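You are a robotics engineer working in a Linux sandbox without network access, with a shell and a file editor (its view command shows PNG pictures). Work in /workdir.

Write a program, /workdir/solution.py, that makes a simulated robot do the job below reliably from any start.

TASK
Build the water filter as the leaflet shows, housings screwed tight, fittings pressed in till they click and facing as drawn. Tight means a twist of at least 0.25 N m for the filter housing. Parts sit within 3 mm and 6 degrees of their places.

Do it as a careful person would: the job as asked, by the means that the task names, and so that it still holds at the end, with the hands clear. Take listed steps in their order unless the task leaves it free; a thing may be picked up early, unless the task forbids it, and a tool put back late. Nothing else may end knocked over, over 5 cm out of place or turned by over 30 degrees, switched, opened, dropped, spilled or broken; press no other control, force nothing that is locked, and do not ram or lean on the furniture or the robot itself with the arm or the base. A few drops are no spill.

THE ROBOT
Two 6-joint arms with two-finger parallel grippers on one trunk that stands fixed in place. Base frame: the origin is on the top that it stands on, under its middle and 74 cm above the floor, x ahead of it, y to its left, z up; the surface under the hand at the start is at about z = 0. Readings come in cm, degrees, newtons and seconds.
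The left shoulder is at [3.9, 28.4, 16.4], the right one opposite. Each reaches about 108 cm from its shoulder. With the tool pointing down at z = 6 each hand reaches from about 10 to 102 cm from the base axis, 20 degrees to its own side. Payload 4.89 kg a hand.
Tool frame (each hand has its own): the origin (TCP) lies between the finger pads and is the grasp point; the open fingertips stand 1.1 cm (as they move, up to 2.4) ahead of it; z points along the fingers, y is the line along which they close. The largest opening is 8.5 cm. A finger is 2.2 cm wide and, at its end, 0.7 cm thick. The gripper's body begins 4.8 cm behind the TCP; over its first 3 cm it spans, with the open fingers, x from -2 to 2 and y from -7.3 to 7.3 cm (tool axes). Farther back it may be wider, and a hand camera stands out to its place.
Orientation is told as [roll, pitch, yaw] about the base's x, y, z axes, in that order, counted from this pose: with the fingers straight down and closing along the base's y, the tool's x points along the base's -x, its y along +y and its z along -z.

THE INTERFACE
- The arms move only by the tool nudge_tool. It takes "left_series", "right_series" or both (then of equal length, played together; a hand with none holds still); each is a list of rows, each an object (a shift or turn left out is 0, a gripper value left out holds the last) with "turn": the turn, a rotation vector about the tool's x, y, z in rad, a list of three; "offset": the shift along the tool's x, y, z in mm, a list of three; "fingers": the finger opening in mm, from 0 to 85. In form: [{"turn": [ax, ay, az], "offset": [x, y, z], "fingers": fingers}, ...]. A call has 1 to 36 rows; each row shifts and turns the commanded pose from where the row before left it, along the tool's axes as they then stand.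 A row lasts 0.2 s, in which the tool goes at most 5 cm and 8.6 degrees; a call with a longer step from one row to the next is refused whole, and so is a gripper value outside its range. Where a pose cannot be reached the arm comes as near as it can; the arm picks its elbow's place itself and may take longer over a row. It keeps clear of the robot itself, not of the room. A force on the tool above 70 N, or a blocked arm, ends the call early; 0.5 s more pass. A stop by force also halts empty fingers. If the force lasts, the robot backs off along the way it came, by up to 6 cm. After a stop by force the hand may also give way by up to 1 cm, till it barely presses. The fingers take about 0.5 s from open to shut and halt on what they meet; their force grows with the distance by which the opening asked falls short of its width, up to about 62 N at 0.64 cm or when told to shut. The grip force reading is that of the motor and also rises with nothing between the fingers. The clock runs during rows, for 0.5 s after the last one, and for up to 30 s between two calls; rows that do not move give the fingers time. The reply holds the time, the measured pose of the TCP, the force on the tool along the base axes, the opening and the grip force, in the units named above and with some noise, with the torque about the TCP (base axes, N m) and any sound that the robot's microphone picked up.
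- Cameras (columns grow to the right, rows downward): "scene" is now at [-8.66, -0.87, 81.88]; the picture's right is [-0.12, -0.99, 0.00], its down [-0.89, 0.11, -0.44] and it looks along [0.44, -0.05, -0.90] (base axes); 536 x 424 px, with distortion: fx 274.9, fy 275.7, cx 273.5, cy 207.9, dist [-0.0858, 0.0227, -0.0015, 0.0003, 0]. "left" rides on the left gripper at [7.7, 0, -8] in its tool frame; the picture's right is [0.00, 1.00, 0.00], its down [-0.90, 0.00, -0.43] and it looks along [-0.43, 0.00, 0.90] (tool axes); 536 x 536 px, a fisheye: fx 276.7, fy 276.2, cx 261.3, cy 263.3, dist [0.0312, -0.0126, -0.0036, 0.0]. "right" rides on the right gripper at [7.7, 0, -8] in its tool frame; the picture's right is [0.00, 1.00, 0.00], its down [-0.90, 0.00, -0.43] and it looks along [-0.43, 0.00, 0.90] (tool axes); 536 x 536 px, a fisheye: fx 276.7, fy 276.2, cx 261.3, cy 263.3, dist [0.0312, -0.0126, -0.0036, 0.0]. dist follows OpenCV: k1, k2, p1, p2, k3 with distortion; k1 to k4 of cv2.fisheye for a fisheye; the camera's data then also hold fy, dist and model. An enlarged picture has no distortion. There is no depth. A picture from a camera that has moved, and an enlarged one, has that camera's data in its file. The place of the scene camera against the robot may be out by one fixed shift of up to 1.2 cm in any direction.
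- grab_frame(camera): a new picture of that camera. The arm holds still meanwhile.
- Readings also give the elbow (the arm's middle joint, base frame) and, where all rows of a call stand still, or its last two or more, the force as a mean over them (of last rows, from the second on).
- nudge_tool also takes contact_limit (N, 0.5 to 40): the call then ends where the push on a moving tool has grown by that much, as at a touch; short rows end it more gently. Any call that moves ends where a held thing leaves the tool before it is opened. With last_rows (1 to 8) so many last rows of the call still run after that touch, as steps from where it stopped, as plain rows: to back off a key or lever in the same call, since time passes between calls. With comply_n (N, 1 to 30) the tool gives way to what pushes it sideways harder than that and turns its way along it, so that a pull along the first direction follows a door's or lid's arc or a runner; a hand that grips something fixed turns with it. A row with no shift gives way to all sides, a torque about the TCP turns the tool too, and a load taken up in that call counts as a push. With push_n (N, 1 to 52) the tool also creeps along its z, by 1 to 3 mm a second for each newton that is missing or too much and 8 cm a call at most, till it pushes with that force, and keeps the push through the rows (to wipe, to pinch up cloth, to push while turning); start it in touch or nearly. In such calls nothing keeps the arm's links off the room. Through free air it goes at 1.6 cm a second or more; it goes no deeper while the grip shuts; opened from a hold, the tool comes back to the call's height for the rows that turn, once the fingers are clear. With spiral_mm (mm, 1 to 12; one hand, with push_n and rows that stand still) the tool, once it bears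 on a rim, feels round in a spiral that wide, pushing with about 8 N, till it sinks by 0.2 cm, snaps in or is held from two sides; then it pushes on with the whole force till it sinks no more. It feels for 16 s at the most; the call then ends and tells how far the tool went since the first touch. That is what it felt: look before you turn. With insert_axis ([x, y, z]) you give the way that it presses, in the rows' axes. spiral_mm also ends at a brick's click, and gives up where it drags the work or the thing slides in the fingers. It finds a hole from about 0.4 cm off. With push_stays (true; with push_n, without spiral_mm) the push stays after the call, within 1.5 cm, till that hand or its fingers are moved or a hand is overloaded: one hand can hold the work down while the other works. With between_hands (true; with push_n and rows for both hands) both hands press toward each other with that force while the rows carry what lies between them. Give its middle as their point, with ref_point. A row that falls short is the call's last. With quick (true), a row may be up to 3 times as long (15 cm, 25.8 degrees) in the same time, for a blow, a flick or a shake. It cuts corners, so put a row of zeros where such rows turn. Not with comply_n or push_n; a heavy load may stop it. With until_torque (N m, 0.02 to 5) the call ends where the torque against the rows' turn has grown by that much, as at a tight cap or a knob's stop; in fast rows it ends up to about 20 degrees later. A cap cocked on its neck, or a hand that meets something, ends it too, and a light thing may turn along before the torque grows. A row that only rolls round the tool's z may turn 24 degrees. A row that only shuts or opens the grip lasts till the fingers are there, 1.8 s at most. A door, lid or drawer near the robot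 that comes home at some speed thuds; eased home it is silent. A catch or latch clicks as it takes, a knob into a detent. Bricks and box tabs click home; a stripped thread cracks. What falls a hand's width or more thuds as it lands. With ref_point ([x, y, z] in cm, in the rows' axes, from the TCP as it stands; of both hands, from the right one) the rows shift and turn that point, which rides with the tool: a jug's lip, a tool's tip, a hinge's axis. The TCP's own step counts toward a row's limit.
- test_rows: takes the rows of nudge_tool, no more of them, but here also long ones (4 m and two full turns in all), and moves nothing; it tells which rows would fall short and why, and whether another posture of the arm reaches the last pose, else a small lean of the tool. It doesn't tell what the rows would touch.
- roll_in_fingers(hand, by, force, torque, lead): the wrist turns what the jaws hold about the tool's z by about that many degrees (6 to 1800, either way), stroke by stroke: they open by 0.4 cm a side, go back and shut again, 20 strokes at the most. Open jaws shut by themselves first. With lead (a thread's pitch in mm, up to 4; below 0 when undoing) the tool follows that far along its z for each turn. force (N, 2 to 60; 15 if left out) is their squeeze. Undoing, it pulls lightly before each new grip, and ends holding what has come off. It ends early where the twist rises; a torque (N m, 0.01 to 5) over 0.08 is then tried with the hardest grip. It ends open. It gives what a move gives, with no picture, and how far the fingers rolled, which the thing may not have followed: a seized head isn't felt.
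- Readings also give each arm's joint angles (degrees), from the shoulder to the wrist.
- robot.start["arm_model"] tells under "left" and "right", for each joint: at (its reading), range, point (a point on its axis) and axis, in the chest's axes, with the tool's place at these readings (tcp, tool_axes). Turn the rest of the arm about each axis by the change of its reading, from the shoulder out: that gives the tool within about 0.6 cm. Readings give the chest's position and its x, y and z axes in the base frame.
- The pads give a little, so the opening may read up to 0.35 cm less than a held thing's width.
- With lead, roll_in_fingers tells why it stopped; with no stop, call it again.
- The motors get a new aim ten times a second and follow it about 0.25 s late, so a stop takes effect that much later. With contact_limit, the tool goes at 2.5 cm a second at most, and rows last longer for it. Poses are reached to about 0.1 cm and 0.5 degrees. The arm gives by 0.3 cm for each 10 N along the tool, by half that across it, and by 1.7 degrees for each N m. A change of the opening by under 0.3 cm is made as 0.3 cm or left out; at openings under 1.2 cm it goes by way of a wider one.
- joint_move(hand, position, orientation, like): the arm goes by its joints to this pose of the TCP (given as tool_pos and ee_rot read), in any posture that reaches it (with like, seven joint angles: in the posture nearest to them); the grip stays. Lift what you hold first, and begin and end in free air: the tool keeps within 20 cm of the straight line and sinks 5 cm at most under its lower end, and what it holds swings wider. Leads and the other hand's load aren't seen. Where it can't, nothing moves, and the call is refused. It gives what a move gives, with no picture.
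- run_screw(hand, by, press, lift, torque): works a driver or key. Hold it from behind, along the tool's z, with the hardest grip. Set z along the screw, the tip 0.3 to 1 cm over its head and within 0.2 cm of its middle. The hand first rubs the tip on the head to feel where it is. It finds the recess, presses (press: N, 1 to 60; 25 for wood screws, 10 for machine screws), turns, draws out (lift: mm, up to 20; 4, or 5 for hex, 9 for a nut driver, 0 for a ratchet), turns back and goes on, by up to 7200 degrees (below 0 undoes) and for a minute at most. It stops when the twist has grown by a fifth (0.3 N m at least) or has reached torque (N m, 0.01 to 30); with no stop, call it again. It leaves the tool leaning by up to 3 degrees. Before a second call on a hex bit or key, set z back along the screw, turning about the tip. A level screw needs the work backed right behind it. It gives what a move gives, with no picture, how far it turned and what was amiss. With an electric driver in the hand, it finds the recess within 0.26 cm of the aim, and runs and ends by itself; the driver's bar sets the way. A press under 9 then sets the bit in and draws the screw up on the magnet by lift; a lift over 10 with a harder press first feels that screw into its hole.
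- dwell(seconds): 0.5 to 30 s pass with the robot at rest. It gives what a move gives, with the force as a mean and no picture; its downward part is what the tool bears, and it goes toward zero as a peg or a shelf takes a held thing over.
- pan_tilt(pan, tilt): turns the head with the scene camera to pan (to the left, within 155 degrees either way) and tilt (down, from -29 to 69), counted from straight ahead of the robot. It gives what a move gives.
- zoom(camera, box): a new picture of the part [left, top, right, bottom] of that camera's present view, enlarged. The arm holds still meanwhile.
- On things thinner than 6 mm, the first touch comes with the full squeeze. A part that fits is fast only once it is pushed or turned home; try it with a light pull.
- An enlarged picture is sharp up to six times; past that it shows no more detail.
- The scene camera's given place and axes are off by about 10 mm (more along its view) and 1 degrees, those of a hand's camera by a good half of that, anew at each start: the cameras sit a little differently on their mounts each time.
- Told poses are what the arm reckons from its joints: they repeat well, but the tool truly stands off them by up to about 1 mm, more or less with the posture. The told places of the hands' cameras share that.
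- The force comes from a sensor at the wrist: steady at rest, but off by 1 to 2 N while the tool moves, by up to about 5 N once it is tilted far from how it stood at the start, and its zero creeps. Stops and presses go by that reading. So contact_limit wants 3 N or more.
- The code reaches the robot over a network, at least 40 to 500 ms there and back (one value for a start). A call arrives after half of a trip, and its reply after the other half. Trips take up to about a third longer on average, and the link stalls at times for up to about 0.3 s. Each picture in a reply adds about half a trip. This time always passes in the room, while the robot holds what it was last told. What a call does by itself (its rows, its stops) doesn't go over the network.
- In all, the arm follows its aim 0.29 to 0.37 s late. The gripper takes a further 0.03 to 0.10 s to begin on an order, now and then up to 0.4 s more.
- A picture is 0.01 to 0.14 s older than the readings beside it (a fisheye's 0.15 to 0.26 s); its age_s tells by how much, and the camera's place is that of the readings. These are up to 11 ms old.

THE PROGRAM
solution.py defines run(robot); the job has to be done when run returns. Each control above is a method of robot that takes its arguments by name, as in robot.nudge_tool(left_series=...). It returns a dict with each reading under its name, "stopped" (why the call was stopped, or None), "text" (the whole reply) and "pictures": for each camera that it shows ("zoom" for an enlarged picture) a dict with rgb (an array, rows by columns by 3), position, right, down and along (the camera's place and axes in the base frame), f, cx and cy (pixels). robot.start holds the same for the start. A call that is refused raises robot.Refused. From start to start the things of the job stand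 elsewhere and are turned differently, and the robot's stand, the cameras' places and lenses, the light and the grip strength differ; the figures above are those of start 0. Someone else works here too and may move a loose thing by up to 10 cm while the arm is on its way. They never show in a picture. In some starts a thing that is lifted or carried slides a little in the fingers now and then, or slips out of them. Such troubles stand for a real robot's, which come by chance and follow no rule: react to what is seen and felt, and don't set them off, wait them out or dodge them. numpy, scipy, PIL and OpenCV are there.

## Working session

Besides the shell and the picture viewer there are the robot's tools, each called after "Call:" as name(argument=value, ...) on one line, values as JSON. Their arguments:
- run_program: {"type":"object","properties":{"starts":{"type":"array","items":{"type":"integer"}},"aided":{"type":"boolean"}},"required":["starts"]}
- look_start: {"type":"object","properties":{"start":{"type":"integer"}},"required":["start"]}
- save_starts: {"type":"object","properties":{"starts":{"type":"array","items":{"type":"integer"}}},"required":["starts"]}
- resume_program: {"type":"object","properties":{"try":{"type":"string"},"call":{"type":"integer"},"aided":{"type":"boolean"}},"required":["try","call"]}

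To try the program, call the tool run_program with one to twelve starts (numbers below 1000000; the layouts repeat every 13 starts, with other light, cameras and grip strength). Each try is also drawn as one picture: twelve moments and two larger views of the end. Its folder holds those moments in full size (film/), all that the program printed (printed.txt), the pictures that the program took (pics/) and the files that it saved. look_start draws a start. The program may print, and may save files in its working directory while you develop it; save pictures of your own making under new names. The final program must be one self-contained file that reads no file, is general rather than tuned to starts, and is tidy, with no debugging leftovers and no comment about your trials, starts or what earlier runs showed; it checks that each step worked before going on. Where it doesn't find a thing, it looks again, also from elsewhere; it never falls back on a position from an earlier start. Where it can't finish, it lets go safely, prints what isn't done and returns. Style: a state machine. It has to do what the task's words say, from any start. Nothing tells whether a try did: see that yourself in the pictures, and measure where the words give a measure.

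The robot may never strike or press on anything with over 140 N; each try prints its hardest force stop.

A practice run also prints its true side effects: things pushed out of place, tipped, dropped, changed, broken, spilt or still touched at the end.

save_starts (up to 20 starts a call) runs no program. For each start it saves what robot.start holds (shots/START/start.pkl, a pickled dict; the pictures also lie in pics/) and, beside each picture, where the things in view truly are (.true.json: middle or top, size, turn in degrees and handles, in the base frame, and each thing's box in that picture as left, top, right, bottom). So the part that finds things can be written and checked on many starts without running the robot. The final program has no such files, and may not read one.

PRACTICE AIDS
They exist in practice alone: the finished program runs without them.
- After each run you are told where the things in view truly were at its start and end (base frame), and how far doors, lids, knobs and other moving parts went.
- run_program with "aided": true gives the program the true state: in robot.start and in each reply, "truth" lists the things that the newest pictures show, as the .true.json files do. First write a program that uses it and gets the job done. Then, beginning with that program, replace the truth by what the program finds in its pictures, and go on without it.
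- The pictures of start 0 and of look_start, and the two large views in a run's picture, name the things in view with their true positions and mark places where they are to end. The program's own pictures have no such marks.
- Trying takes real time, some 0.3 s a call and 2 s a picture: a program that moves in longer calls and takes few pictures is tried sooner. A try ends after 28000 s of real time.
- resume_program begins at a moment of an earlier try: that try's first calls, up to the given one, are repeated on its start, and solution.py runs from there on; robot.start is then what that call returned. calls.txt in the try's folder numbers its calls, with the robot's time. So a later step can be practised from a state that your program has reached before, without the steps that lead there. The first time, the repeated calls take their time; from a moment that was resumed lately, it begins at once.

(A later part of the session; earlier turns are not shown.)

```bash
cd /workdir; ls; wc -l src/*; cat build.sh; cat src/70_builder.py
```

```text
__pycache__
build.sh
cache
cal11.pkl
cal12.npy
cal12.pkl
dbg.py
e1.py
e2.py
ed.py
exp
f1.py
m7.py
m7b.py
m7c.py
m7d.py
m7e.py
m7f.py
m7g.py
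m7h.py
m7i.py
meas1.py
meas2.py
mk.sh
mont.py
ov.py
pics
pv.py
rect.py
runs
selfc.py
shots
show.sh
sm.sh
solution.py
src
start0
sv.py
t1.py
t10.py
t11.py
t12.py
t13.py
t14.py
t15.py
t16.py
t17.py
t18.py
t2.py
t20.py
t21.py
t22.py
t23.py
t24.py
t25.py
t26.py
t27.py
t28.py
t3.py
t30.py
t31.py
t32.py
t33.py
t34.py
t35.py
t36.py
t37.py
t38.py
t39.py
t4.py
t40.py
t41.py
t42.py
t43.py
t44.py
t45.py
t5.py
t6.py
t7.py
t8.py
t9.py
tt.py
v
    14 src/00_head.py
   260 src/10_geometry.py
    58 src/20_parts.py
   366 src/30_vision.py
   185 src/35_finding.py
   274 src/40_arm.py
   215 src/50_motion.py
   279 src/60_plan.py
   545 src/70_builder.py
  2196 total
#!/bin/bash
cd /workdir; cat src/*.py "$@" > solution.py; python3 -m py_compile solution.py
# ---------------------------------------------------------------------------- the state machine

PATIENCE = 16
HOVER, HOOK_TILT = 0.45, 5
SQUEEZES = {CARTRIDGE: 0.55, HOUSING: 0.75}
PRESSES = {shape: Grasp(pose(Z * (2 * shape.centre[2] + fingertip(opening)), DOWN), opening) for shape, opening in (
    (GASKET, 4.8), (CARTRIDGE, 0), (PLUG, 0), (GAUGE, 0), (ELBOW, 0), (KNOB, 0), (COLLAR, 2.35))}
SCREW_HEIGHT, FREE_TURNING, TIGHT = 13.3, 900, 0.45
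LANDMARKS = {  # shape, paint, a rough pose, how far off it may stand, its yaws, tolerance, width of the picture
    'base': (BASE, 'any', flat_pose(32, 0, 0), (19, 25), range(0, 180, 4), 0.5, 66),
    'left': (BOARD, 'wood', flat_pose(38, 30, 0), (17, 20), range(-44, 46, 4), 0.6, 66),
    'right': (BOARD, 'wood', flat_pose(38, -30, 0), (17, 20), range(-44, 46, 4), 0.6, 66),
    'leaflet': (LEAFLET, 'any', pose((60, 0, 0), turn(Y, 30)), (17, 38), range(-30, 31, 3), 0.75, 90)}


class Builder:
    """Builds the filter. Each state is a method that does one step and returns the next state."""

    def __init__(self, robot):
        self.link, self.world = Link(robot), World()
        self.hands = left, right = [Hand(self.link, side, self.world) for side in ('left', 'right')]
        left.other, right.other = right, left
        self.hand, self.todo, self.attempts = left, assembly(), 0
        self.thing, self.move, self.frame = None, None, None
        self.places, self.second_chance = [], False

    def run(self):
        state = self.overview
        while state:
            try:
                state = state()
            except Trouble as trouble:
                print(f'{self.seat.name}: {trouble}')
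                state = self.recover

    # ---- helpers

    @property
    def seat(self):
        return self.todo[0]

    def count_attempt(self):
        """Counts one more attempt at the present seat, and tells whether that is one too many."""
        self.attempts += 1
        return self.attempts > PATIENCE

    def use(self, hand):
        hand.other.park()
        self.hand = hand
        return hand

    def use_nearest(self, point):
        return self.use(self.hands[int(point[1] < 0)])

    def seek_near(self, *points):
        """Starts a search that begins at the points and goes on over the whole table."""
        known = [T[:3, 3] + 3 * X for T in (*self.world.boards.values(), self.world.base)]
        everywhere = known + list(grid((22, -54), (48, 54), 26))
        if points:
            everywhere.sort(key=lambda place: np.linalg.norm(place - points[0]))
        self.places = [point * (1, 1, 0) for point in points] + everywhere
        return self.seek

    def lose(self, *things):
        self.world.things = [thing for thing in self.world.things if thing not in things]
        self.thing = None
        return self.seek_near(*(thing.centre for thing in things))

    def review(self, views):
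        """The loose things that should show in the views, but don't."""
        gone = []
        for thing in self.world.loose():
            others = self.world.bodies(thing)
            in_view = [view for view in views if agreement(*thing.body, [view], others)[1] > 0.65
                       and view.inside(view.project(carry(thing.T, thing.kind.shape.core()))).all()]
            if thing is not self.thing and len(in_view) > 1:
                seen = thing.kind.refine(thing.T, in_view, others)
                if seen.score > thing.score:
                    thing.T, thing.score = seen.T, seen.score
                elif seen.score < min(FOUND - 0.08, thing.score - 0.2):
                    gone.append(thing)
        return gone

    def fit_base(self, views):
        """How well the views show the base about where it was, and its pose there."""
        others = [thing.body for thing in self.world.things]
        seeds = self.world.base, fit(BASE, self.world.base, views, [0.5, 0.25], (0.8, 0.8, 0, 0, 0, 3), others)
        return max((refit(BASE, T, views, (0.3, 0.3, 0, 0, 0, 1), others) for T in seeds), key=lambda pair: pair[0])

    def follow_base(self, views):
        """Takes the base's pose from the views. Tells whether it is still about where it was."""
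        score, T = self.fit_base(views)
        if score > FOUND:
            self.world.move_base(T)
        return score > FOUND

    def base_is_gone(self):
        """Tells whether a wide picture shows a fair part of the base's place, but not the base."""
        view = self.hand.picture(carry(self.world.base, np.r_[self.seat.T[:2, 3], SLAB_TOP]), 30)
        visible = agreement(BASE, self.world.base, [view], [thing.body for thing in self.world.things])[1]
        return visible > 0.12 and self.fit_base([view])[0] < FOUND

    def find_base(self):
        """Finds the base anew after it has been moved."""
        views = self.hand.look(self.world.base[:3, 3], 46, 56, 2)
        self.world.move_base(spot(BASE, self.world.base, views, 13, range(-45, 46, 3), 0.4, count=8)[1])
        if not self.follow_base(views):
            raise Trouble('the base is not in sight')

    def plan(self):
        """The next move for the chosen part: by good grasps if possible, else by poor ones, else to tip it over."""
        move = Planner(self.hands, self.thing, [self.seat]).first_move(9)
        for goals in ([self.seat], topplings(self.world, self.thing)):
            move = move or Planner(self.hands, self.thing, goals, askew_grasps(self.world, self.thing)).first_move(10)
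        if not move:
            raise Trouble('there is no way to take the part')
        return move

    def measure_grip(self, view):
        """Finds how the load sits in the fingers. It may have slid or turned between the pads."""
        hand, kind = self.hand, self.thing.kind
        if not hand.has_load():
            raise Trouble('the part has slipped out')
        skew = np.degrees(0.05 / kind.shape.size) + 3 * (self.move.grasp not in Grasp.all_of(kind))

        def reading(grip):
            T = fit(kind.shape, hand.T @ grip, [view], [0.15, 0.08, 0.05, 0.03], (0.2, 0.08, 0.2, skew, 5, skew),
                    tint=kind.tint, axes=hand.T[:3, :3])
            return kind.likeness(T, [view], ()), inverse(hand.T) @ T

        score, grip = reading(hand.firm_grip)
        if score < 0.72:
            slid = max((reading(shifted(pivoted(hand.firm_grip, turn(Y, a), 1.5 * Z), (x, 0, z))) for a, x, z in
                        itertools.product((-12, 0, 12), (-0.5, 0, 0.5), (-0.3, 0.2, 0.8))), key=lambda pair: pair[0])
            if slid[0] > max(score + 0.18, FOUND):
                score, grip = slid
                hand.firm_grip = grip
        if score > 0.35:
            hand.grip, self.thing.T = grip, hand.T @ grip

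    def check_grip(self):
        self.measure_grip(self.hand.picture(carry(self.hand.T @ self.hand.grip, self.thing.kind.shape.centre),
                                            2.2 * self.thing.kind.shape.size + 2))

    def tool_at(self, height):
        """The tool's pose that holds the load at that height over its target."""
        return raised(self.frame @ self.move.target, height) @ inverse(self.hand.grip)

    def height(self):
        """How high the load is over its target."""
        return (self.hand.T @ self.hand.grip - self.frame @ self.move.target)[2, 3]

    def set_down(self):
        """Lowers the load onto a roomy place of the table, just as it is held, and lets it go."""
        hand = self.hand
        for place in roomy_places(self.world, hand.held):
            if hand.travel(shifted(hand.T, (place - carry(hand.T @ hand.grip, hand.held.kind.shape.centre)) * (1, 1, 0))):
                break
        hand.feel(raised(hand.aim, -hand.aim[2, 3]), 5)
        hand.held.T = hand.T @ hand.grip
        hand.let_go(LET_GO, 5)

    # ---- states: getting to know the table

    def overview(self):
        """Finds the base, the boards and the leaflet roughly, with the scene camera."""
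        if self.attempts:
            self.link.call('pan_tilt', pan=(0, 12, -12)[self.attempts % 3], tilt=(55, 64)[self.attempts % 2])
        picture = self.link.call('grab_frame', camera='scene')['pictures']['scene']
        camera, robot, found = Camera('scene', picture), self.hands[0].pieces() + self.hands[1].pieces(), {}
        for name, (shape, paint, rough, span, yaws, tolerance, width) in LANDMARKS.items():
            part = camera.box_around(told_pose(picture), carry(rough, shape.centre), width)
            view = View(camera, self.link.call('zoom', camera='scene', box=part)['pictures']['zoom'], robot)
            score, found[name] = spot(shape, rough, [view], np.array(span), yaws, tolerance, paint, 6)
            if score < 0.25:
                raise Trouble(f'the scene camera does not show the {name} {"board" if shape is BOARD else "clearly"}')
        self.world.base, self.world.leaflet, self.world.boards = found.pop('base'), found.pop('leaflet'), found
        return self.survey

    def survey(self):
        """Calibrates the hands' cameras on the base, and finds the parts."""
        world, zones = self.world, []
        world.set_room(UNSEEN)
        rough_base, rough_boards = world.base, dict(world.boards)
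        for hand in self.hands:
            hand.fingers(5)
            hand.park()
        for hand in self.hands:
            middle = world.base[:3, 3] + 3 * Z
            views = self.use(hand).look(middle, 42, 40, 3, rolling=0.15)
            pads = hand.picture(carry(hand.T, 0.5 * Z), 10)
            pads.robot_pieces = []
            world.base, quality = calibrate(hand.camera, world.base, views, pads, pad_marks(hand.width), hand.T)
            if quality < 0.6:
                raise Trouble(f'the {hand.side} camera could not be calibrated')
            board = pose(rough_boards[hand.side][:3, 3])
            zones += [(views, middle, 18), (hand.look(board[:3, 3] + (3, 0, 2), 46, 44, 3), board[:3, 3] + 3 * X, 21)]
            quality, world.boards[hand.side] = spot(BOARDS[hand.side], board, zones[-1][0], 12, range(-30, 31, 3), 0.45, count=8)
            if quality < 0.45:
                raise Trouble(f'the {hand.side} board does not show clearly')
        world.leaflet = shifted(world.leaflet, world.base[:3, 3] - rough_base[:3, 3])
        world.set_room()
        world.things = detect(world.missing(), world, [zones[0], zones[1], zones[3]])
        return self.seek_near()

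    def seek(self):
        """Looks at one place after another for the parts whose place is not known."""
        world = self.world
        if not world.missing() or not self.places:
            return self.choose
        place = self.places.pop(0)
        try:
            views = self.use_nearest(place).look(place + 2 * Z, 44, 44, 3)
        except Trouble:
            return self.seek
        gone = self.review(views)
        world.things = [thing for thing in world.things if thing not in gone]
        for any_way in (False, True):
            world.things += detect(world.missing(), world, [(views, place, 20)], any_way)
        return self.seek

    # ---- states: fetching a part

    def sight(self):
        """Looks closely at the next seat, since the work so far may have shifted the base."""
        mouth = self.world.base @ pose(np.r_[self.seat.T[:2, 3], SLAB_TOP + 0.5])
        if not self.follow_base(self.hand.look(mouth[:3, 3], 27, 22, 2, subject=(COLLAR, mouth, self.world.bodies()))):
            self.find_base()
        return self.choose

    def choose(self):
        """Picks the part that is easiest to bring to the next seat."""
        if self.count_attempt():
            return self.finish
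        things, dearest = self.world.loose(self.seat.kind), np.inf
        if not things:
            return self.seek_near()
        self.thing = things[0]
        for thing in things if len(things) > 1 else ():
            move = Planner(self.hands, thing, [self.seat]).first_move(dearest)
            if move:
                self.thing, dearest = thing, move.cost
        return self.locate

    def locate(self):
        """Looks closely at the chosen part and at its neighbours."""
        thing, size, faces = self.thing, self.thing.kind.shape.size, self.thing.kind.faces
        views = self.use_nearest(thing.centre).look(
            thing.centre, max(25, 3.5 * size), 2 * size + 12, 3 if faces or tilt(thing.T) > 15 else 2,
            subject=(*thing.body, self.world.bodies(thing)), along=thing.T[:3, :3] @ faces[0][1] if faces else 0 * Z)
        found = []
        for any_way in (False, True):
            if not any(seen.score > FOUND + 0.15 for seen in found):
                found += detect({thing.kind: 1}, self.world, [(views, thing.centre, 2)], any_way, thing)
        if not found:
            return self.lose(thing)
        seen = max(found, key=lambda seen: seen.score)
        thing.T, thing.score = seen.T, seen.score
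        gone = self.review(views)
        return self.lose(*gone) if gone else self.pick

    def pick(self):
        """Takes the part and lifts it, unless it is in its seat and only wants another push."""
        thing, kind = self.thing, self.thing.kind
        move = self.move = self.plan()
        hand, grasp, others = self.use(move.hand), move.grasp, self.world.bodies(thing)
        thing.failed.append(move.source @ grasp.G)
        hand.fingers(move.opening)
        hand.go(backed(move.source @ grasp.G, grasp.approach))
        view = hand.picture(thing.centre, 2.2 * kind.shape.size + 3)
        source = fit(kind.shape, move.source, [view], [0.25, 0.12, 0.06, 0.03], (0.3, 0.3, 0.02, 0.5, 0.5, 2), others, kind.tint)
        if kind.likeness(source, [view], others) < 0.4 - 0.1 * (len(thing.failed) - 1):
            raise Trouble('the part is no longer where it was')
        hand.settle(backed(source @ grasp.G, grasp.approach))
        if hand.feel(source @ grasp.G, 6) > 0.25:
            raise Trouble('the hand met something on its way to the part')
        hand.settle(source @ grasp.G)
        grip = inverse(hand.T) @ source
        hand.fingers(grasp.width - SQUEEZES.get(kind.shape, WIDEST))
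        if not -0.35 < hand.width - grasp.width < 0.35:
            raise Trouble('the fingers did not shut on the part as planned')
        hand.held, hand.held_width = thing, hand.width
        hand.grip = hand.firm_grip = shifted(grip, -Y * (grip - inverse(grasp.G))[1, 3])
        if thing.seat:
            thing.pressed = False
            return self.push
        hand.straight(raised(hand.aim, LIFT), 1.0, rest=1)
        self.check_grip()
        thing.failed, thing.pressed, self.second_chance = [], None, True
        return self.bring

    def bring(self):
        """Carries the part to above its seat, or to above a place where it can be taken in a better way."""
        hand, thing, grasp, world = self.hand, self.thing, self.move.grasp, self.world
        as_held = Grasp(inverse(hand.grip), grasp.width, 0, grasp.approach)
        move = Planner(self.hands, thing, [self.seat], in_hand=(hand, as_held)).first_move(10)
        if move:
            self.move.seat, self.move.target = move.seat, move.target
        seat, self.frame = self.move.seat, self.move.seat.frame(world)
        heights = [seat.shaft + 1.5]
        if seat is self.seat:
            top = max([BOSS_TOP] + [carry(other.T, other.kind.shape.skin()[:, :3])[:, 2].max() for other in world.things if other.seat])
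            heights = np.linspace(max(top + 1.5 - seat.T[2, 3], heights[0]), heights[0], 3)
        if not any(hand.travel(self.tool_at(height), 12) for height in np.unique(heights)[::-1]):
            raise Trouble('there is no clear way to carry the part')
        self.check_grip()
        if seat is self.seat and self.base_is_gone():
            self.find_base()
            return self.finish if self.count_attempt() else self.bring
        return self.align

    # ---- states: putting a part in

    def align(self):
        """Brings the part just over the mouth of its seat, going by pictures that show both."""
        hand, seat, world = self.hand, self.move.seat, self.world
        self.frame = seat.frame(world)
        hand.settle(self.tool_at(max(self.height(), seat.shaft + HOVER)))
        if hand.feel(self.tool_at(seat.mouth + HOVER), 6) > 0.3:
            raise Trouble('the part met something on its way down')
        mouth = (self.frame @ self.move.target)[:3, 3] + Z * seat.mouth
        below = [thing for thing in world.things if thing.seat and seat.fit == 'push' and np.linalg.norm(thing.centre - mouth) < 5]
        shape, T = below[0].body if below else (BASE if seat is self.seat else BOARDS.get(seat.support), self.frame)
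        for _ in range(3 if shape else 0):
            view = hand.picture(mouth + Z, 15 if self.thing.kind.shape.size > 4 else 12)
            self.measure_grip(view)
            others = [thing.body for thing in world.things if thing not in below]
            seen = refit(shape, T, [view], (0.3, 0.3, 0.02 if below else 0.15, 0.3, 0.3, 1), others)[1]
            self.frame, T = seen @ inverse(T) @ self.frame, seen
            off = np.linalg.norm((self.tool_at(seat.mouth + HOVER) - hand.T)[:3, 3])
            hand.settle(self.tool_at(seat.mouth + HOVER), hand.grip[:3, 3])
            if off < 0.2:
                break
        return self.hook if seat.fit == 'hook' else self.insert

    def hook(self):
        """Hooks a gasket's far side over its boss, and draws the near side after it."""
        hand = self.hand
        centre = (self.frame @ self.move.target)[:3, 3]
        far = unit((centre - hand.T[:3, 3]) * (1, 1, 0))

        def tilted(height, shift):
            return shifted(pivoted(self.tool_at(height), turn(cross(Z, far), HOOK_TILT), centre + Z * height), shift * far)

        hand.settle(tilted(self.seat.mouth + HOVER, 0.1), hand.grip[:3, 3])
        hand.feel(tilted(self.seat.mouth - 0.7, 0.1), 4, 0.1)
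        hand.straight(tilted(self.height() + 0.05, -0.08), rest=2)
        return self.release

    def insert(self):
        """Lowers the part into its seat, feeling round for the mouth if it bears on the rim."""
        hand, seat = self.hand, self.move.seat
        hand.feel(self.tool_at(seat.landing - (0.4 if seat.mouth else 1.0)), 20 if seat.fit == 'push' else 5, 0.2)
        if seat.mouth and seat.fit != 'screw' and self.height() > seat.mouth - 0.3 and hand.has_load():
            hand.play([hand.aim] * 2, push_n=20 if seat.fit in ('push', 'click') else 9, spiral_mm=4,
                      insert_axis=(-hand.T[2, :3]).tolist())
        entered = self.height() < seat.mouth - 0.3
        return self.push if seat.fit == 'push' or (seat.fit == 'click' and entered) else self.release

    def push(self):
        """Pushes the part straight home: firmly, and then harder unless it has clicked.

        At a second try it may slide through the fingers until the palm bears on it."""
        hand = self.hand
        for force in (25, 40):
            if hand.has_load() and not self.link.clicked:
                hand.feel(raised(hand.aim, (self.tool_at(-1.7 if self.thing.pressed is None else -4.5) - hand.aim)[2, 3]), force, 0.2)
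        hand.straight(hand.T)
        return self.release

    def release(self):
        """Lets the part go where it is."""
        hand, thing, slide = self.hand, self.thing, max(-self.height(), 0)
        thing.T = raised(hand.T @ hand.grip, slide)
        thing.seat = thing.seat or (self.seat if self.move.seat is self.seat else None)
        hand.let_go(LET_GO, self.move.grasp.approach + slide)
        return self.inspect if thing.seat else self.choose

    def inspect(self):
        """Looks at how the part sits in its seat, and decides what it still needs."""
        hand, thing, seat, kind = self.hand, self.thing, self.seat, self.thing.kind
        if seat.fit == 'click' and self.link.clicked:
            return self.accept
        if self.count_attempt():
            return self.finish
        home, width = self.world.base @ seat.T, 2 * kind.shape.size + 12
        middle = carry(home, kind.shape.centre)
        views = hand.look(middle, max(25, 3.5 * kind.shape.size), width, 2, [hand.picture(middle, width)],
                          (kind.shape, home, self.world.bodies(thing)))
        if not self.follow_base(views):
            self.find_base()
            return self.inspect
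        home, others = self.world.base @ seat.T, self.world.bodies(thing)

        def reading(height, slack, credit=0.0):
            T = fit(kind.shape, raised(home, height), views, [0.25, 0.12, 0.06, 0.04], slack, others, kind.tint)
            return kind.likeness(T, views, others) + credit, T

        found = [reading(height, (0.4, 0.4, 0.4, 8, 8, 6)) for height in np.linspace(0, seat.mouth, 4)]
        thing.score, thing.T = max(found + [reading(0, (0.02, 0.02, 0.005, 0.1, 0.1, 6), 0.06)], key=lambda pair: pair[0])
        *aside, height = thing.T[:3, 3] - home[:3, 3]
        centred = thing.score > FOUND - 0.1 and np.hypot(*aside) < 0.35
        entered = centred and height < seat.mouth - 0.3
        if centred and seat.fit == 'screw':
            return self.screw
        if entered and seat.fit != 'click' and (height < 0.55 if thing.pressed else height < 0.2 and tilt(thing.T) < 5):
            return self.accept
        if (centred if seat.fit == 'hook' else entered) and (thing.pressed is None or height < seat.mouth / 2):
            return self.press if kind.shape in PRESSES else self.pick
        thing.seat = None
        return self.locate

    def press(self):
        """Pushes the part down with the fingertips; on a ring, one of them bears on its highest side."""
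        thing, grasp = self.thing, PRESSES[self.thing.kind.shape]
        stances = np.array(sorted(self.world.base @ self.seat.T @ SPINS, key=lambda T: -abs(T[:2, 1] @ thing.T[:2, 2])))
        for count, hand in itertools.product((6, len(stances)), (self.hand, self.hand.other)):
            best = station(hand, thing, stances[:count], grasp, 0, 0)[1]
            if best is not None:
                break
        else:
            raise Trouble('there is no way to press the part')
        self.use(hand).fingers(grasp.width)
        hand.go(raised(stances[best] @ grasp.G, 2.5))
        view = hand.picture(stances[best][:3, 3] + Z, 12)
        base = refit(BASE, self.world.base, [view], (0.3, 0.3, 0.1, 0.3, 0.3, 1), [other.body for other in self.world.things])[1]
        down = base @ inverse(self.world.base) @ stances[best] @ grasp.G
        hand.settle(raised(down, 2.2))
        hand.feel(raised(down, -1.2), 35)
        if self.seat.fit in ('push', 'click') and not self.link.clicked and (hand.T - down)[2, 3] > -0.4:
            hand.play([hand.aim] * 8, push_n=52)
        thing.pressed = abs((hand.T - down)[2, 3]) < 0.25
        hand.straight(raised(down, 5), rest=1)
        return self.inspect

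    def wrench(self):
        """The hand that can turn the housing furthest in one stroke, with the stroke's first and last wrist angle."""
        offers, top = [], pose(np.r_[self.thing.centre[:2], SCREW_HEIGHT], DOWN)
        bodies = self.world.bodies(self.thing) + self.world.room
        for hand in (self.hand, self.hand.other):
            def is_free(angle):
                T = hand.rolled(top, angle)
                return T is not None and hand.can_take([T, raised(T, 4)]) and crowding([T], 7.0, bodies)[0] < 1
            runs = [list(run) for free, run in itertools.groupby(np.arange(-165, 166, 15) * hand.roll_sense, is_free) if free]
            offers += [(len(run), hand, run[0], run[-1]) for run in runs if len(run) > 5]
        if not offers:
            raise Trouble('no hand can turn the housing')
        return max(offers, key=lambda offer: offer[0])[1:]

    def screw(self):
        """Turns the housing down, stroke by stroke, until it is tight."""
        hand, first, last = self.wrench()
        thing, top = self.thing, pose(np.r_[self.thing.centre[:2], SCREW_HEIGHT], DOWN)
        self.use(hand).fingers(7.0)
        hand.go(raised(hand.rolled(top, first), 4))
        view = hand.picture(thing.centre + 2 * Z, 17)
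        thing.T = fit(HOUSING, thing.T, [view], [0.2, 0.1, 0.05], (0.2, 0.2, 0.05, 0.5, 0.5, 0), self.world.bodies(thing))
        top = pose(np.r_[carry(thing.T, 8 * Z)[:2], SCREW_HEIGHT], DOWN)
        hand.settle(raised(hand.rolled(top, first), 4))
        if hand.feel(hand.rolled(top, first), 8) > 0.3:
            raise Trouble('the hand met something on its way to the housing')
        stroke, seated = abs(last - first), False
        for _ in range(int(2 + 2000 / stroke)):
            hand.fingers(4.6)
            if not 4.95 < hand.width < 5.7:
                raise Trouble('the fingers did not shut on the housing')
            if seated and self.tighten():
                hand.aim = hand.T
                hand.let_go(1.2, 5)
                return self.accept
            if not seated:
                quick = np.clip(FREE_TURNING - thing.turned, 0, stroke)
                seated = any(hand.spin(degrees, step, push_n=push, until_torque=0.15)
                             for degrees, step, push in ((quick, 22, 6), (stroke - quick, 3.5, 12)) if degrees > 1)
            else:
                seated = False
            thing.turned += abs(hand.q[5] - first)
            hand.fingers(6.5)
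            hand.aim = hand.T
            hand.straight(hand.rolled(top, hand.q[5]))
            hand.spin((first - hand.q[5]) * hand.roll_sense, 23)
        raise Trouble('the housing does not get tight')

    def tighten(self):
        """Turns on in small steps. Tells whether the twist has become tight; it is left standing then."""
        for _ in range(12):
            self.hand.play([self.hand.aim @ flat_pose(0, 0, 2.5)] * 3, push_n=15)
            if self.hand.reading('wrist_torque')[2] > TIGHT:
                return True
        return False

    def accept(self):
        """Notes that the part is home."""
        self.thing.seat, self.thing.T = self.seat, self.world.base @ self.seat.T
        self.todo.pop(0)
        self.thing, self.attempts, self.link.clicked = None, 0, False
        return self.sight if self.todo else self.finish

    # ---- states: when something went wrong, and the end

    def recover(self):
        """Frees the hand, and goes on from what is still known."""
        hand, thing = self.hand, self.thing
        if self.count_attempt():
            return self.finish
        if not self.world.things:
            return self.overview
        hand.play([hand.aim] * 3)
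        hand.aim = hand.T
        if hand.has_load() and (thing.seat or self.link.clicked):
            return self.release
        if hand.has_load():
            now, lifted = hand.tool_gaps([hand.aim, raised(hand.aim, LIFT)])
            if lifted > min(now, 0.5):
                hand.feel(raised(hand.aim, LIFT), 15)
            if self.second_chance:
                self.second_chance = False
                self.check_grip()
                return self.bring
            self.set_down()
            return self.choose
        slipped = hand.held
        if slipped:
            thing.T = hand.T @ hand.grip
            if np.linalg.norm((self.world.base @ self.seat.T - thing.T)[:2, 3]) < 1:
                thing.seat = self.seat
        hand.let_go(LET_GO, 4)
        if thing and thing.seat:
            return self.inspect
        return self.lose(thing) if slipped else self.choose

    def finish(self):
        """Leaves the hands empty and clear, and tells what is not done."""
        for hand in (self.hand, self.hand.other) if self.world.room else ():
            with contextlib.suppress(Trouble):
                if hand.has_load():
                    self.set_down()
                hand.held = None
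                hand.park()
        print('Not done: ' + ', '.join(seat.name for seat in self.todo) if self.todo else 'The filter is built.')
        return None


def run(robot):
    Builder(robot).run()
```

```bash
cd /workdir; cat src/60_plan.py
```

```text
# ------------------------------------------------------------------- choosing grasps and places

STEEPEST, LIFT, LET_GO = 72, 3.2, 0.7
MOVE_COST, GUESS = 1.0, 0.2
ANY_LEAN, BITES = (0, 15, 30, 38, 45, 52, 60, 75, 90), (0.15, 0.4, 0.8, 1.2)


def pinch(point, closing, width, line, leans=ANY_LEAN, bites=BITES, cost=0.0):
    """Where the pads may bear on a part: along the line through the point. The tool leans from the
    part's axis by one of the leans, and its fingertips pass the point by one of the bites."""
    return np.array(point, float), closing, width, line, leans, bites, cost


PINCHES = {
    GASKET: [pinch((0, 2.32, 0.35), Y, 0.72, 0.15 * Z, [0], [0.24])],
    CARTRIDGE: [pinch((0, 0, z), Y, 3.3, 1.3 * Z, cost=cost) for z, cost in ((7.2, 0), (5.5, 0.1))],
    PLUG: [pinch((0, 0, 1.75), Y, 1.58, 0.55 * Z, bites=(0.0, 0.2, 0.45)),
           pinch((0, 0, 0.95), Y, 2.98, 0.15 * Z, (0, 30, 45, 60, 75, 90, 105, 120, 135, 150, 180), (0.25, 0.5), 0.3)],
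    HOUSING: [pinch((0, 0, z), Y, 5.3, 1.3 * Z, leans, cost=cost) for z, leans, cost in
              ((8.2, ANY_LEAN, 0), (6.0, ANY_LEAN, 0.1), (1.5, (120, 135, 150), 0.3))],
    GAUGE: [pinch(DIAL, X, 1.7, 1.2 * Z, (0, 15, 30, 50, 70), (0.4, 0.9)), pinch(DIAL, Y, 3.78, 0.8 * X, cost=0.2),
            *(pinch(DIAL, turn(X, slant) @ Y, 3.78, 0.8 * X, (45, 60, 75, 90), (0.15, 0.6), 0.4) for slant in (-50, -25, 25, 50)),
            pinch((0, 0, 3.05), Z, 6.09, 0.3 * Y, (0, 15, 30, 45, 135, 150, 165, 180), (0.3, 0.55), 0.5),
            pinch((0, 0, 1.15), Y, 1.32, 0.6 * Z, (60, 75, 90, 105, 120), (0.3, 0.55), 0.6)],
    ELBOW: [pinch((0, 0, 2.9), Y, 2.0, 1.0 * Z, ANY_LEAN + (105, 120)),
            pinch((0, 0, 2.0), Y, 2.0, 0.8 * Z, (135, 150, 180), (0.3, 0.6), 0.2),
            pinch((1.04, 0, 3.03), X, 4.08, 0.55 * Z, ANY_LEAN + (105, 120), (0.25, 0.5), 0.2),
            pinch((0, 0, 1.5), X, 2.0, 0.3 * Z, (60, 75, 90, 105, 120), (0.3, 0.6), 0.4),
            pinch((2.2, 0, 3.03), Z, 1.58, 0.6 * X, (45, 60, 75, 90), (0.3, 0.6), 0.4),
            pinch((0, 0, 2.1), Z, 4.2, 0.4 * Y, (45, 60, 75, 90, 105, 120, 135), (0.3, 0.6), 0.4)],
    KNOB: [pinch((0, 0, 1.2), Y, 2.44, 0.65 * Z, bites=(0.15, 0.4, 0.65)),
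           pinch((0, 0, 0.7), Y, 2.44, 0.65 * Z, (120, 135, 150, 180), (0.15, 0.4))],
    COLLAR: [pinch((0, 0, 0.55), Y, 3.3, 0.4 * Z, (0, 10, 20, 45, 60, 75), (0.15, 0.35))],
    SPOUT: [pinch((0.55, 0, 13.15), Y, 1.0, 1.2 * Z, (0, 15), [1.2]),
            *(pinch((0, 0, z), X, 1.0, 1.3 * Z, (45, 60, 90), cost=0.5) for z in (7, 9.5))]}


class Grasp:
    """The tool's pose in a part's frame, the width between the pads there, how poor the hold is,
    and how far back along its axis the hand is clear of the part."""

    _known = {}

    def __init__(self, G, width, cost=0.0, approach=3.0):
        self.G, self.width, self.cost, self.approach = G, width, cost, approach

    @classmethod
    def all_of(cls, kind):
        if kind.shape not in cls._known:
            cls._known[kind.shape] = [grasp for each in PINCHES[kind.shape] for grasp in cls.of_pinch(kind, *each)]
        return cls._known[kind.shape]

    @classmethod
    def of_pinch(cls, kind, point, closing, width, line, leans, bites, cost):
        body = np.vstack([kind.shape.skin()[:, :3], kind.shape.creases()[:, :3]])
        contact, length = point + np.linspace(-1, 1, 21)[:, None] * line, 2 * np.linalg.norm(line)
        leans = sorted({sign * lean for lean in leans for sign in ([1] if kind.is_round else [1, -1])})
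        upright, tip = unit(cross(closing, cross(closing, Z)) if closing[2] < 1 else -X), fingertip(width)
        for lean, bite, side, y in itertools.product(leans, bites, (0, -0.55, 0.55), (closing, -closing)):
            z = turn(closing, lean) @ upright
            G = pose(point + side * cross(y, z) + (bite - tip) * z, np.array([cross(y, z), y, z]).T)
            touching, part = carry(inverse(G), contact), carry(inverse(G), body)
            held = length * np.mean((np.abs(touching[:, 0]) < 0.95) & (touching[:, 2] < tip - 0.05))
            if ((lean or not side) and held >= min(0.65, 0.75 * length)
                    and Gripper.at(width + 0.4).shape.distance(part).min() > 0.13):
                yield cls(G, width, cost + 0.5 * max(0, 1 - held / min(length, 2.0)) + 0.2 * abs(side),
                          max(3.0, tip + 0.8 - part[np.abs(part[:, 0]) < 1.6, 2].min()))

    def askew(self):
        """Poorer grasps close to this one. A loose part turns to fit the pads as they shut."""
        tips = np.array([0, 0, fingertip(self.width) - 0.3])
        return [Grasp(self.G @ backed(pivoted(np.eye(4), turn(X, a) @ turn(Z, b), tips), back), self.width + 0.1,
                      self.cost + 0.6 + 0.02 * (abs(a) + abs(b)) + back, self.approach)
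                for a, b, back in itertools.product((-12, 0, 12), (-12, 0, 12), (0, 0.25)) if a or b or back]


class Seat:
    """A place for a part, on the base, a board or the table.

    The part meets the seat's mouth at the height `mouth` over its place. It has to come down straight
    from the height `shaft` on, and comes to rest at the height `landing`. `fit` tells what then makes it
    fast: 'hook' (and press), 'push', 'click' or 'screw'."""

    def __init__(self, name, kind, support, T, mouth, shaft=0.0, landing=0.0, fit=None, any_yaw=False, cost=0.0):
        self.name, self.kind, self.support, self.T = name, KINDS[kind], support, T
        self.mouth, self.shaft, self.landing, self.fit = mouth, max(shaft, mouth), landing, fit
        self.any_yaw, self.cost = any_yaw, cost

    def frame(self, world):
        return {'base': world.base, 'table': np.eye(4), **world.boards}[self.support]

    def poses(self):
        """The poses on the support, differing in more than a round part's spin, that put a part in this seat."""
        if not self.any_yaw or (self.kind.is_round and tilt(self.T) < 1):
            return self.T[None]
        middle = pose(self.T[:3, 3] if tilt(self.T) < 1 else carry(self.T, self.kind.shape.centre))
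        return middle @ SPINS[::2] @ inverse(middle) @ self.T


def assembly():
    """The seats in the base, in the leaflet's order."""
    def stage(kind, z, mouth, **more):
        return [Seat(f'{kind.format(colour)} at the {colour} dot', kind.format(colour), 'base', pose((x, 0, z)), mouth, **more)
                for colour, x in STAGES.items()]

    def fitting(kind, port, z, mouth, yaw=0, fit='click'):
        return [Seat(kind, kind, 'base', flat_pose(*PORTS[port], yaw, z), mouth, fit=fit)]

    return (stage('gasket', SLAB_TOP, 1.8, landing=2.0, fit='hook') + stage('{} cartridge', SLAB_TOP, 1.8)
            + stage('plug', 10.9, 0.8, fit='push') + stage('housing', 3.68, 1.32, shaft=9.6, landing=0.95, fit='screw')
            + fitting('gauge', 'gauge', 3.4, 1.2, -90) + fitting('elbow', 'elbow', 3.4, 1.2, 180)
            + fitting('knob', 'knob', 3.84, 1.21) + fitting('collar', 'spout', SLAB_TOP, 1.4, fit=None)
            + fitting('spout', 'spout', 3.4, 1.2))


HOLDERS = [Seat('holder', kind, side, pose(place), *heights, any_yaw=True) for kind, side, place, *heights in (
    *(('plug', 'left', (-0.2, y, 1.2), 0.8) for y in (-7.8, 0, 7.8)), ('elbow', 'right', (-7.8, 6, 1.4), 1.2),
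    ('gauge', 'right', (-7.8, 0, 1.4), 1.2), ('spout', 'right', (-0.5, 6.8, 1.4), 1.6, 2.8))]
STEADY = {  # how a part may be left on the table: (tilt, spin, cost)
    GASKET: [(0, 0, 0)], COLLAR: [(0, 0, 0)], PLUG: [(41, 0, 0.2), (122, 0, 0.2)],
    **dict.fromkeys((CARTRIDGE, HOUSING, KNOB), [(0, 0, 0), (90, 0, 0.8)]),
    GAUGE: [(90, 0, 0), (90, 180, 0)], ELBOW: [(90, 90, 0), (90, -90, 0)], SPOUT: [(90, 90, 0), (90, -90, 0)]}


def roomy_places(world, thing):
    """Up to four points on the table with room for the thing and a hand."""
    places = grid((22, -42), (52, 42), 2, 1.0)
    room = gaps(np.pad(places, ((0, 0), (0, 1))), world.bodies(thing) + world.room, 9, table=False)
    found = []
    for k in np.argsort(0.08 * np.linalg.norm(places - (40, 0, 0), axis=1) - room):
        if room[k] > min(thing.kind.shape.size + 0.5, 7) and all(np.linalg.norm(places[k] - old) > 11 for old in found):
            found.append(places[k] * (1, 1, 0))
    return found[:4]


def stopovers(world, thing):
    """Seats in which a part may be set down for a new grasp: free holders, and roomy places on the table."""
    kind, taken = thing.kind, [other.body for other in world.things if other is not thing]
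    seats = [seat for seat in HOLDERS if seat.kind is kind and clash((kind.shape, seat.frame(world) @ seat.T), taken) < 0.02]
    return seats + [Seat('table', kind.name, 'table', shifted(kind.resting(turn(Y, lean) @ turn(Z, spin)), place), 0.0,
                         any_yaw=True, cost=cost)
                    for place in roomy_places(world, thing) for lean, spin, cost in STEADY[kind.shape]]


def topplings(world, thing):
    """Seats on the table in which a part leans so far from how it now lies that it will fall into another rest."""
    leans = [thing.kind.resting(turn(turn(Z, way) @ X, 60) @ thing.T[:3, :3]) for way in range(0, 360, 45)]
    return [Seat('table', thing.kind.name, 'table', shifted(T, place), 0.0, any_yaw=True)
            for place in roomy_places(world, thing)[:2] for T in leans]


class Move:
    """How a hand takes a thing, which stands at `source`, and in which pose on a seat's support it leaves it."""

    def __init__(self, cost, hand, grasp, source, opening, seat, target):
        self.cost, self.hand, self.grasp, self.source, self.opening = cost, hand, grasp, source, opening
        self.seat, self.target = seat, target


def lean_cost(downward):
    """What it costs to lean the tool, from the downward share of its axis."""
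    lean = np.degrees(np.arccos(np.clip(downward, -1, 1)))
    return np.where(lean < STEEPEST, 0.5 * (lean / 40) ** 2, np.inf)


def crowding(poses, opening, bodies):
    """How badly the gripper is hemmed in at each pose; infinite where it would touch something."""
    gripper = Gripper.at(opening)
    free = gaps(posed(gripper.balls, poses), bodies, 1.5)
    short = np.clip(1 - free / np.where(gripper.on_pad, 0.5, 1.2), 0, None)
    cost = 1.2 * short.max(axis=1) ** 2 + 0.02 * (short ** 2).sum(axis=1)
    return np.where((free > np.where(gripper.on_pad, 0.06, 0.25)).all(axis=1), cost, np.inf)


def station(hand, thing, stances, grasp, spare, rise, shunned=()):
    """The best of a thing's stances in which to take or leave it: (cost, index); the index is None if none will do.

    The hand comes or goes along its own axis when open by `spare`, and straight up by `rise` when shut."""
    bodies, poses = hand.world.bodies(thing) + hand.world.room, stances @ grasp.G
    cost = lean_cost(-poses[:, 2, 2]) + 0.0008 * np.degrees(np.arccos(np.clip(poses[:, :3, 0] @ hand.aim[:3, 0], -1, 1)))
    for P in shunned:
        cost += 1.5 * (np.abs(poses[:, :3, :3] - P[:3, :3]).max(axis=(1, 2)) < 0.45)
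    for k in np.flatnonzero(np.isfinite(cost)):
        cost[k] += np.inf if hand.joints(poses[k]) is None else 0
    worst = np.zeros(len(poses))
    for more, back, up in ((spare, 0, 0), (0, 0, 0), (spare, grasp.approach / 2, 0), (spare, grasp.approach, 0),
                           (0, 0, rise / 3), (0, 0, 2 * rise / 3), (0, 0, rise)):
        left = np.flatnonzero(np.isfinite(cost + worst))
        if len(left):
            moved = [raised(backed(P, back), up) for P in poses[left]]
            worst[left] = np.maximum(worst[left], crowding(moved, grasp.width + more, bodies))
    for k in np.argsort(cost + worst):
        if not np.isfinite(cost[k] + worst[k]):
            break
        if hand.can_take([poses[k], backed(poses[k], grasp.approach), raised(poses[k], rise)]):
            return cost[k] + worst[k], k
    return np.inf, None


def askew_grasps(world, thing):
    """The askew grasps that have the most room round a hemmed-in thing."""
    stances, bodies, offers = thing.kind.stances(thing.T), world.bodies(thing) + world.room, []
    for grasp in Grasp.all_of(thing.kind):
        steep = stances[(stances @ grasp.G)[:, 2, 2] < -0.6]
        offers += [(near.cost + crowding(steep @ near.G, near.width + LET_GO, bodies).min(), near)
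                   for near in (grasp.askew() if len(steep) else ())]
    return [grasp for cost, grasp in sorted(offers, key=lambda offer: offer[0])[:120] if np.isfinite(cost)]


class Planner:
    """Finds the cheapest chain of up to three moves that brings a thing to one of the goal seats.

    A table holds the cost of every hold (hand, grasp) at every stop (seat, stances); stop 0 is where
    the thing is. It starts with guesses, and only the entries on the best chain are worked out."""

    def __init__(self, hands, thing, goals, more_grasps=(), in_hand=None):
        self.thing, self.world, kind = thing, hands[0].world, thing.kind
        self.holds = [in_hand] * bool(in_hand) + list(itertools.product(hands, [*Grasp.all_of(kind), *more_grasps]))
        self.stops = [(None, kind.stances(thing.T))] + [(seat, seat.frame(self.world) @ kind.stances(T))
                                                        for seat in goals + stopovers(self.world, thing) for T in seat.poses()]
        self.is_goal = np.array([seat in goals for seat, _ in self.stops])
        self.fees = np.array([seat.cost if seat else np.inf for seat, _ in self.stops])
        self.dues = np.array([grasp.cost + MOVE_COST + 0.3 * (hand.outward * thing.centre[1] < 0) for hand, grasp in self.holds])
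        axes = np.array([grasp.G[:3, 2] for _, grasp in self.holds])
        balls = np.vstack([posed(Gripper.at(grasp.width).balls, [grasp.G]) for _, grasp in self.holds])

        @functools.lru_cache(None)
        def guess(*upward):
            above_table = (balls @ np.r_[upward[:3], -1]).min(axis=1) + upward[3] > 0
            return np.where(above_table, lean_cost(-axes @ upward[:3]) + GUESS, np.inf)

        self.table = np.array([np.min([guess(*T[2].round(4)) for T in stances], axis=0) for _, stances in self.stops]).T
        self.worked = {}
        if in_hand:
            self.table[:, 0] = np.inf
            self.table[0, 0], self.worked[0, 0] = 0, (0, 0)

    def best_chain(self):
        """The cost of the chain that looks best, and its entries (hold, stop), two for each move."""
        onward, layers = np.where(self.is_goal, self.fees, np.inf), []
        for _ in range(3):
            holding = (self.table + onward).min(axis=1) + self.dues
            layers.append((onward, holding))
            onward = np.where(self.is_goal, 0, (self.table + holding[:, None]).min(axis=0)) + self.fees
        chain, stop = [], 0
        for onward, holding in reversed(layers):
            if not self.is_goal[stop]:
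                hold = (self.table[:, stop] + holding).argmin()
                chain += [(hold, stop), (hold, (self.table[hold] + onward).argmin())]
                stop = chain[-1][1]
        return (self.table[:, 0] + layers[-1][1]).min(), chain

    def work_out(self, hold, stop):
        (hand, grasp), (seat, stances) = self.holds[hold], self.stops[stop]
        rise, landing = (seat.shaft - seat.landing + 1.5, seat.landing) if seat else (LIFT, 0)
        best = (np.inf, None, None)
        for spare, penalty in [(LET_GO, 0)] if seat and seat.support == 'base' else [(1.6, 0), (LET_GO, 0.3)]:
            if best[0] > self.table[hold, stop] - GUESS + penalty:
                cost, index = station(hand, self.thing, pose(Z * landing) @ stances, grasp, spare, rise,
                                      () if seat else self.thing.failed)
                best = min(best, (cost + penalty, index, spare), key=lambda entry: entry[0])
        self.table[hold, stop], self.worked[hold, stop] = best[0], best[1:]

    def first_move(self, dearest=np.inf):
        """The first move of the best chain, or None if there is no chain that costs less than `dearest`."""
        for _ in range(12000):
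            cost, chain = self.best_chain()
            if cost >= dearest:
                break
            guessed = [entry for entry in chain[:1] + chain[::-1] if entry not in self.worked]
            if not guessed:
                (hand, grasp), (seat, targets) = self.holds[chain[0][0]], self.stops[chain[1][1]]
                (source, spare), (target, _) = self.worked[chain[0]], self.worked[chain[1]]
                return Move(cost, hand, grasp, self.stops[0][1][source], grasp.width + spare, seat,
                            inverse(seat.frame(self.world)) @ targets[target])
            self.work_out(*guessed[0])
        return None
```

```bash
cd /workdir; cat src/00_head.py src/20_parts.py
```

```text
"""Builds the water filter of the leaflet.

Lengths are in cm, angles in degrees, forces in N. A pose is a 4 x 4 matrix in the robot's base
frame. Every part has its own frame: z points up as it sits in the finished filter, and the origin
is at its foot.
"""
import contextlib
import functools
import itertools

import cv2
import numpy as np
from scipy.spatial.transform import Rotation

# ---------------------------------------------------------------------------------------- parts

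SLAB_TOP, BOSS_TOP, SOCKET_TOP, BOARD_TOP, RAIL_TOP = 3.2, 5.0, 4.6, 1.0, 1.8
STAGES = {'white': -8.5, 'black': 0.0, 'green': 8.5}
PORTS = {'elbow': (-14.3, -2.4), 'gauge': (-14.3, 2.4), 'knob': (14.3, -2.7), 'spout': (14.3, 2.0)}


def base_shape():
    tubes, circles = [], []
    for x in STAGES.values():
        tubes += lathe([(SLAB_TOP, 2.2), (BOSS_TOP, 2.2)], (x, 0, 0), bore=1.825)
        tubes += lathe([(SLAB_TOP, 0.625), (4.53, 0.625), (4.65, 0.505)], (x, 0, 0))
        circles.append((np.array([x, -3.7, 3.25]), Z, 0.714))
    for port, outer, bore in (('elbow', 1.0, 0.575), ('gauge', 0.85, 0.425), ('spout', 1.1, 0.675)):
        tubes += lathe([(SLAB_TOP, outer), (SOCKET_TOP - 0.08, outer)], PORTS[port] + (0,), bore=bore)
        tubes.append(tube(PORTS[port] + (SOCKET_TOP - 0.08,), PORTS[port] + (SOCKET_TOP,), outer))
    tubes += lathe([(SLAB_TOP, 0.9), (3.84, 0.9), (3.84, 0.4), (4.95, 0.4), (5.05, 0.3)], PORTS['knob'] + (0,))
    return Shape(tubes, [box((-17, -4.8, 0), (17, 4.8, SLAB_TOP))], circles)


def board_shape(holders, rail_middle, rail_gap, rail_length):
    x, y = rail_middle
    rails = [box((x + side * rail_gap - 0.28, y - rail_length, BOARD_TOP),
                 (x + side * rail_gap + 0.28, y + rail_length, RAIL_TOP)) for side in (-1, 1)]
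    return Shape([tube((x, y, BOARD_TOP), (x, y, top), r, bore=bore) for x, y, top, r, bore in holders],
                 [box((-12, -12, 0), (12, 12, BOARD_TOP))] + rails, box_edges=True, step=0.4)


def spout_shape():
    bend = np.radians(np.arange(0, 181, 18))
    way = [(0, 0, 4.9)] + [(3 - 3 * np.cos(a), 0, 13.08 + 3 * np.sin(a)) for a in bend] + [(6, 0, 11.75)]
    return Shape(lathe([(0, 0.55), (0.1, 0.64), (1.2, 0.64), (1.2, 0.99), (4.25, 0.99), (4.9, 0.47)])
                 + [tube(a, b, 0.47, edges=False) for a, b in zip(way, way[1:])], circles=[(np.array(way[-1]), Z, 0.47)])


BASE = base_shape()
BOARD = Shape(boxes=[box((-12, -12, 0), (12, 12, BOARD_TOP))], box_edges=True, step=0.5)
LEAFLET = Shape(boxes=[box((0, -21.25, 0), (0.3, 21.25, 30.1))], box_edges=True, step=0.6)
BOARDS = {'left': board_shape([(-0.2, y, 2.0, 1.0, 0.65) for y in (-7.8, 0, 7.8)], (-7.8, 0), 1.5, 11.1),
          'right': board_shape([(-7.8, 6, 2.6, 0.95, 0.575), (-7.8, 0, 2.6, 0.78, 0.425), (-0.5, 6.8, 4.2, 1.4, 1.05)],
                               (-7.8, -7.4), 0.95, 2.4)}
GASKET = Shape(lathe([(0, 2.68), (0.5, 2.68)], bore=2.25), step=0.2)
CARTRIDGE = Shape(lathe([(0, 1.65), (8.5, 1.65)], bore=0.675), step=0.2)
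PLUG = Shape(lathe([(0, 0.52), (0.1, 0.62), (0.8, 0.62), (0.8, 1.49), (1.1, 1.49), (1.1, 0.79), (2.2, 0.79), (2.3, 0.69)]),
             step=0.12)
HOUSING_NUT = lathe([(0, 2.65), (1.8, 2.65)], bore=2.27)
HOUSING = Shape(HOUSING_NUT + [tube(1.8 * Z, 9.45 * Z, 2.57, edges=False), tube(9.45 * Z, 10 * Z, 2.57, 2.22)],
                opaque=Shape(HOUSING_NUT))
ELBOW = Shape(lathe([(0, 0.47), (0.08, 0.55), (1.2, 0.55), (1.2, 1.0), (3.9, 1.0), (4.2, 0.7)])
              + [tube((0.7, 0, 3.03), (2.8, 0, 3.03), 0.79, edges=False), tube((2.8, 0, 3.03), (3.08, 0, 3.03), 0.6)],
              circles=[(np.array([2.8, 0, 3.03]), X, 0.79)], step=0.15)
GAUGE = Shape(lathe([(0, 0.38), (1.2, 0.38)]) + [tube((0, 0, 1.2), (0, 0, 2.4), 0.66, edges=False),
                                                 tube((-0.85, 0, 4.2), (0.85, 0, 4.2), 1.89)], step=0.15)
KNOB = Shape(lathe([(0, 1.22), (1.85, 1.22), (2.0, 1.1)]), circles=[(np.zeros(3), Z, 0.45)], step=0.13)
COLLAR = Shape(lathe([(0, 1.65), (0.95, 1.65)], bore=1.14), step=0.15)
SPOUT = spout_shape()
```

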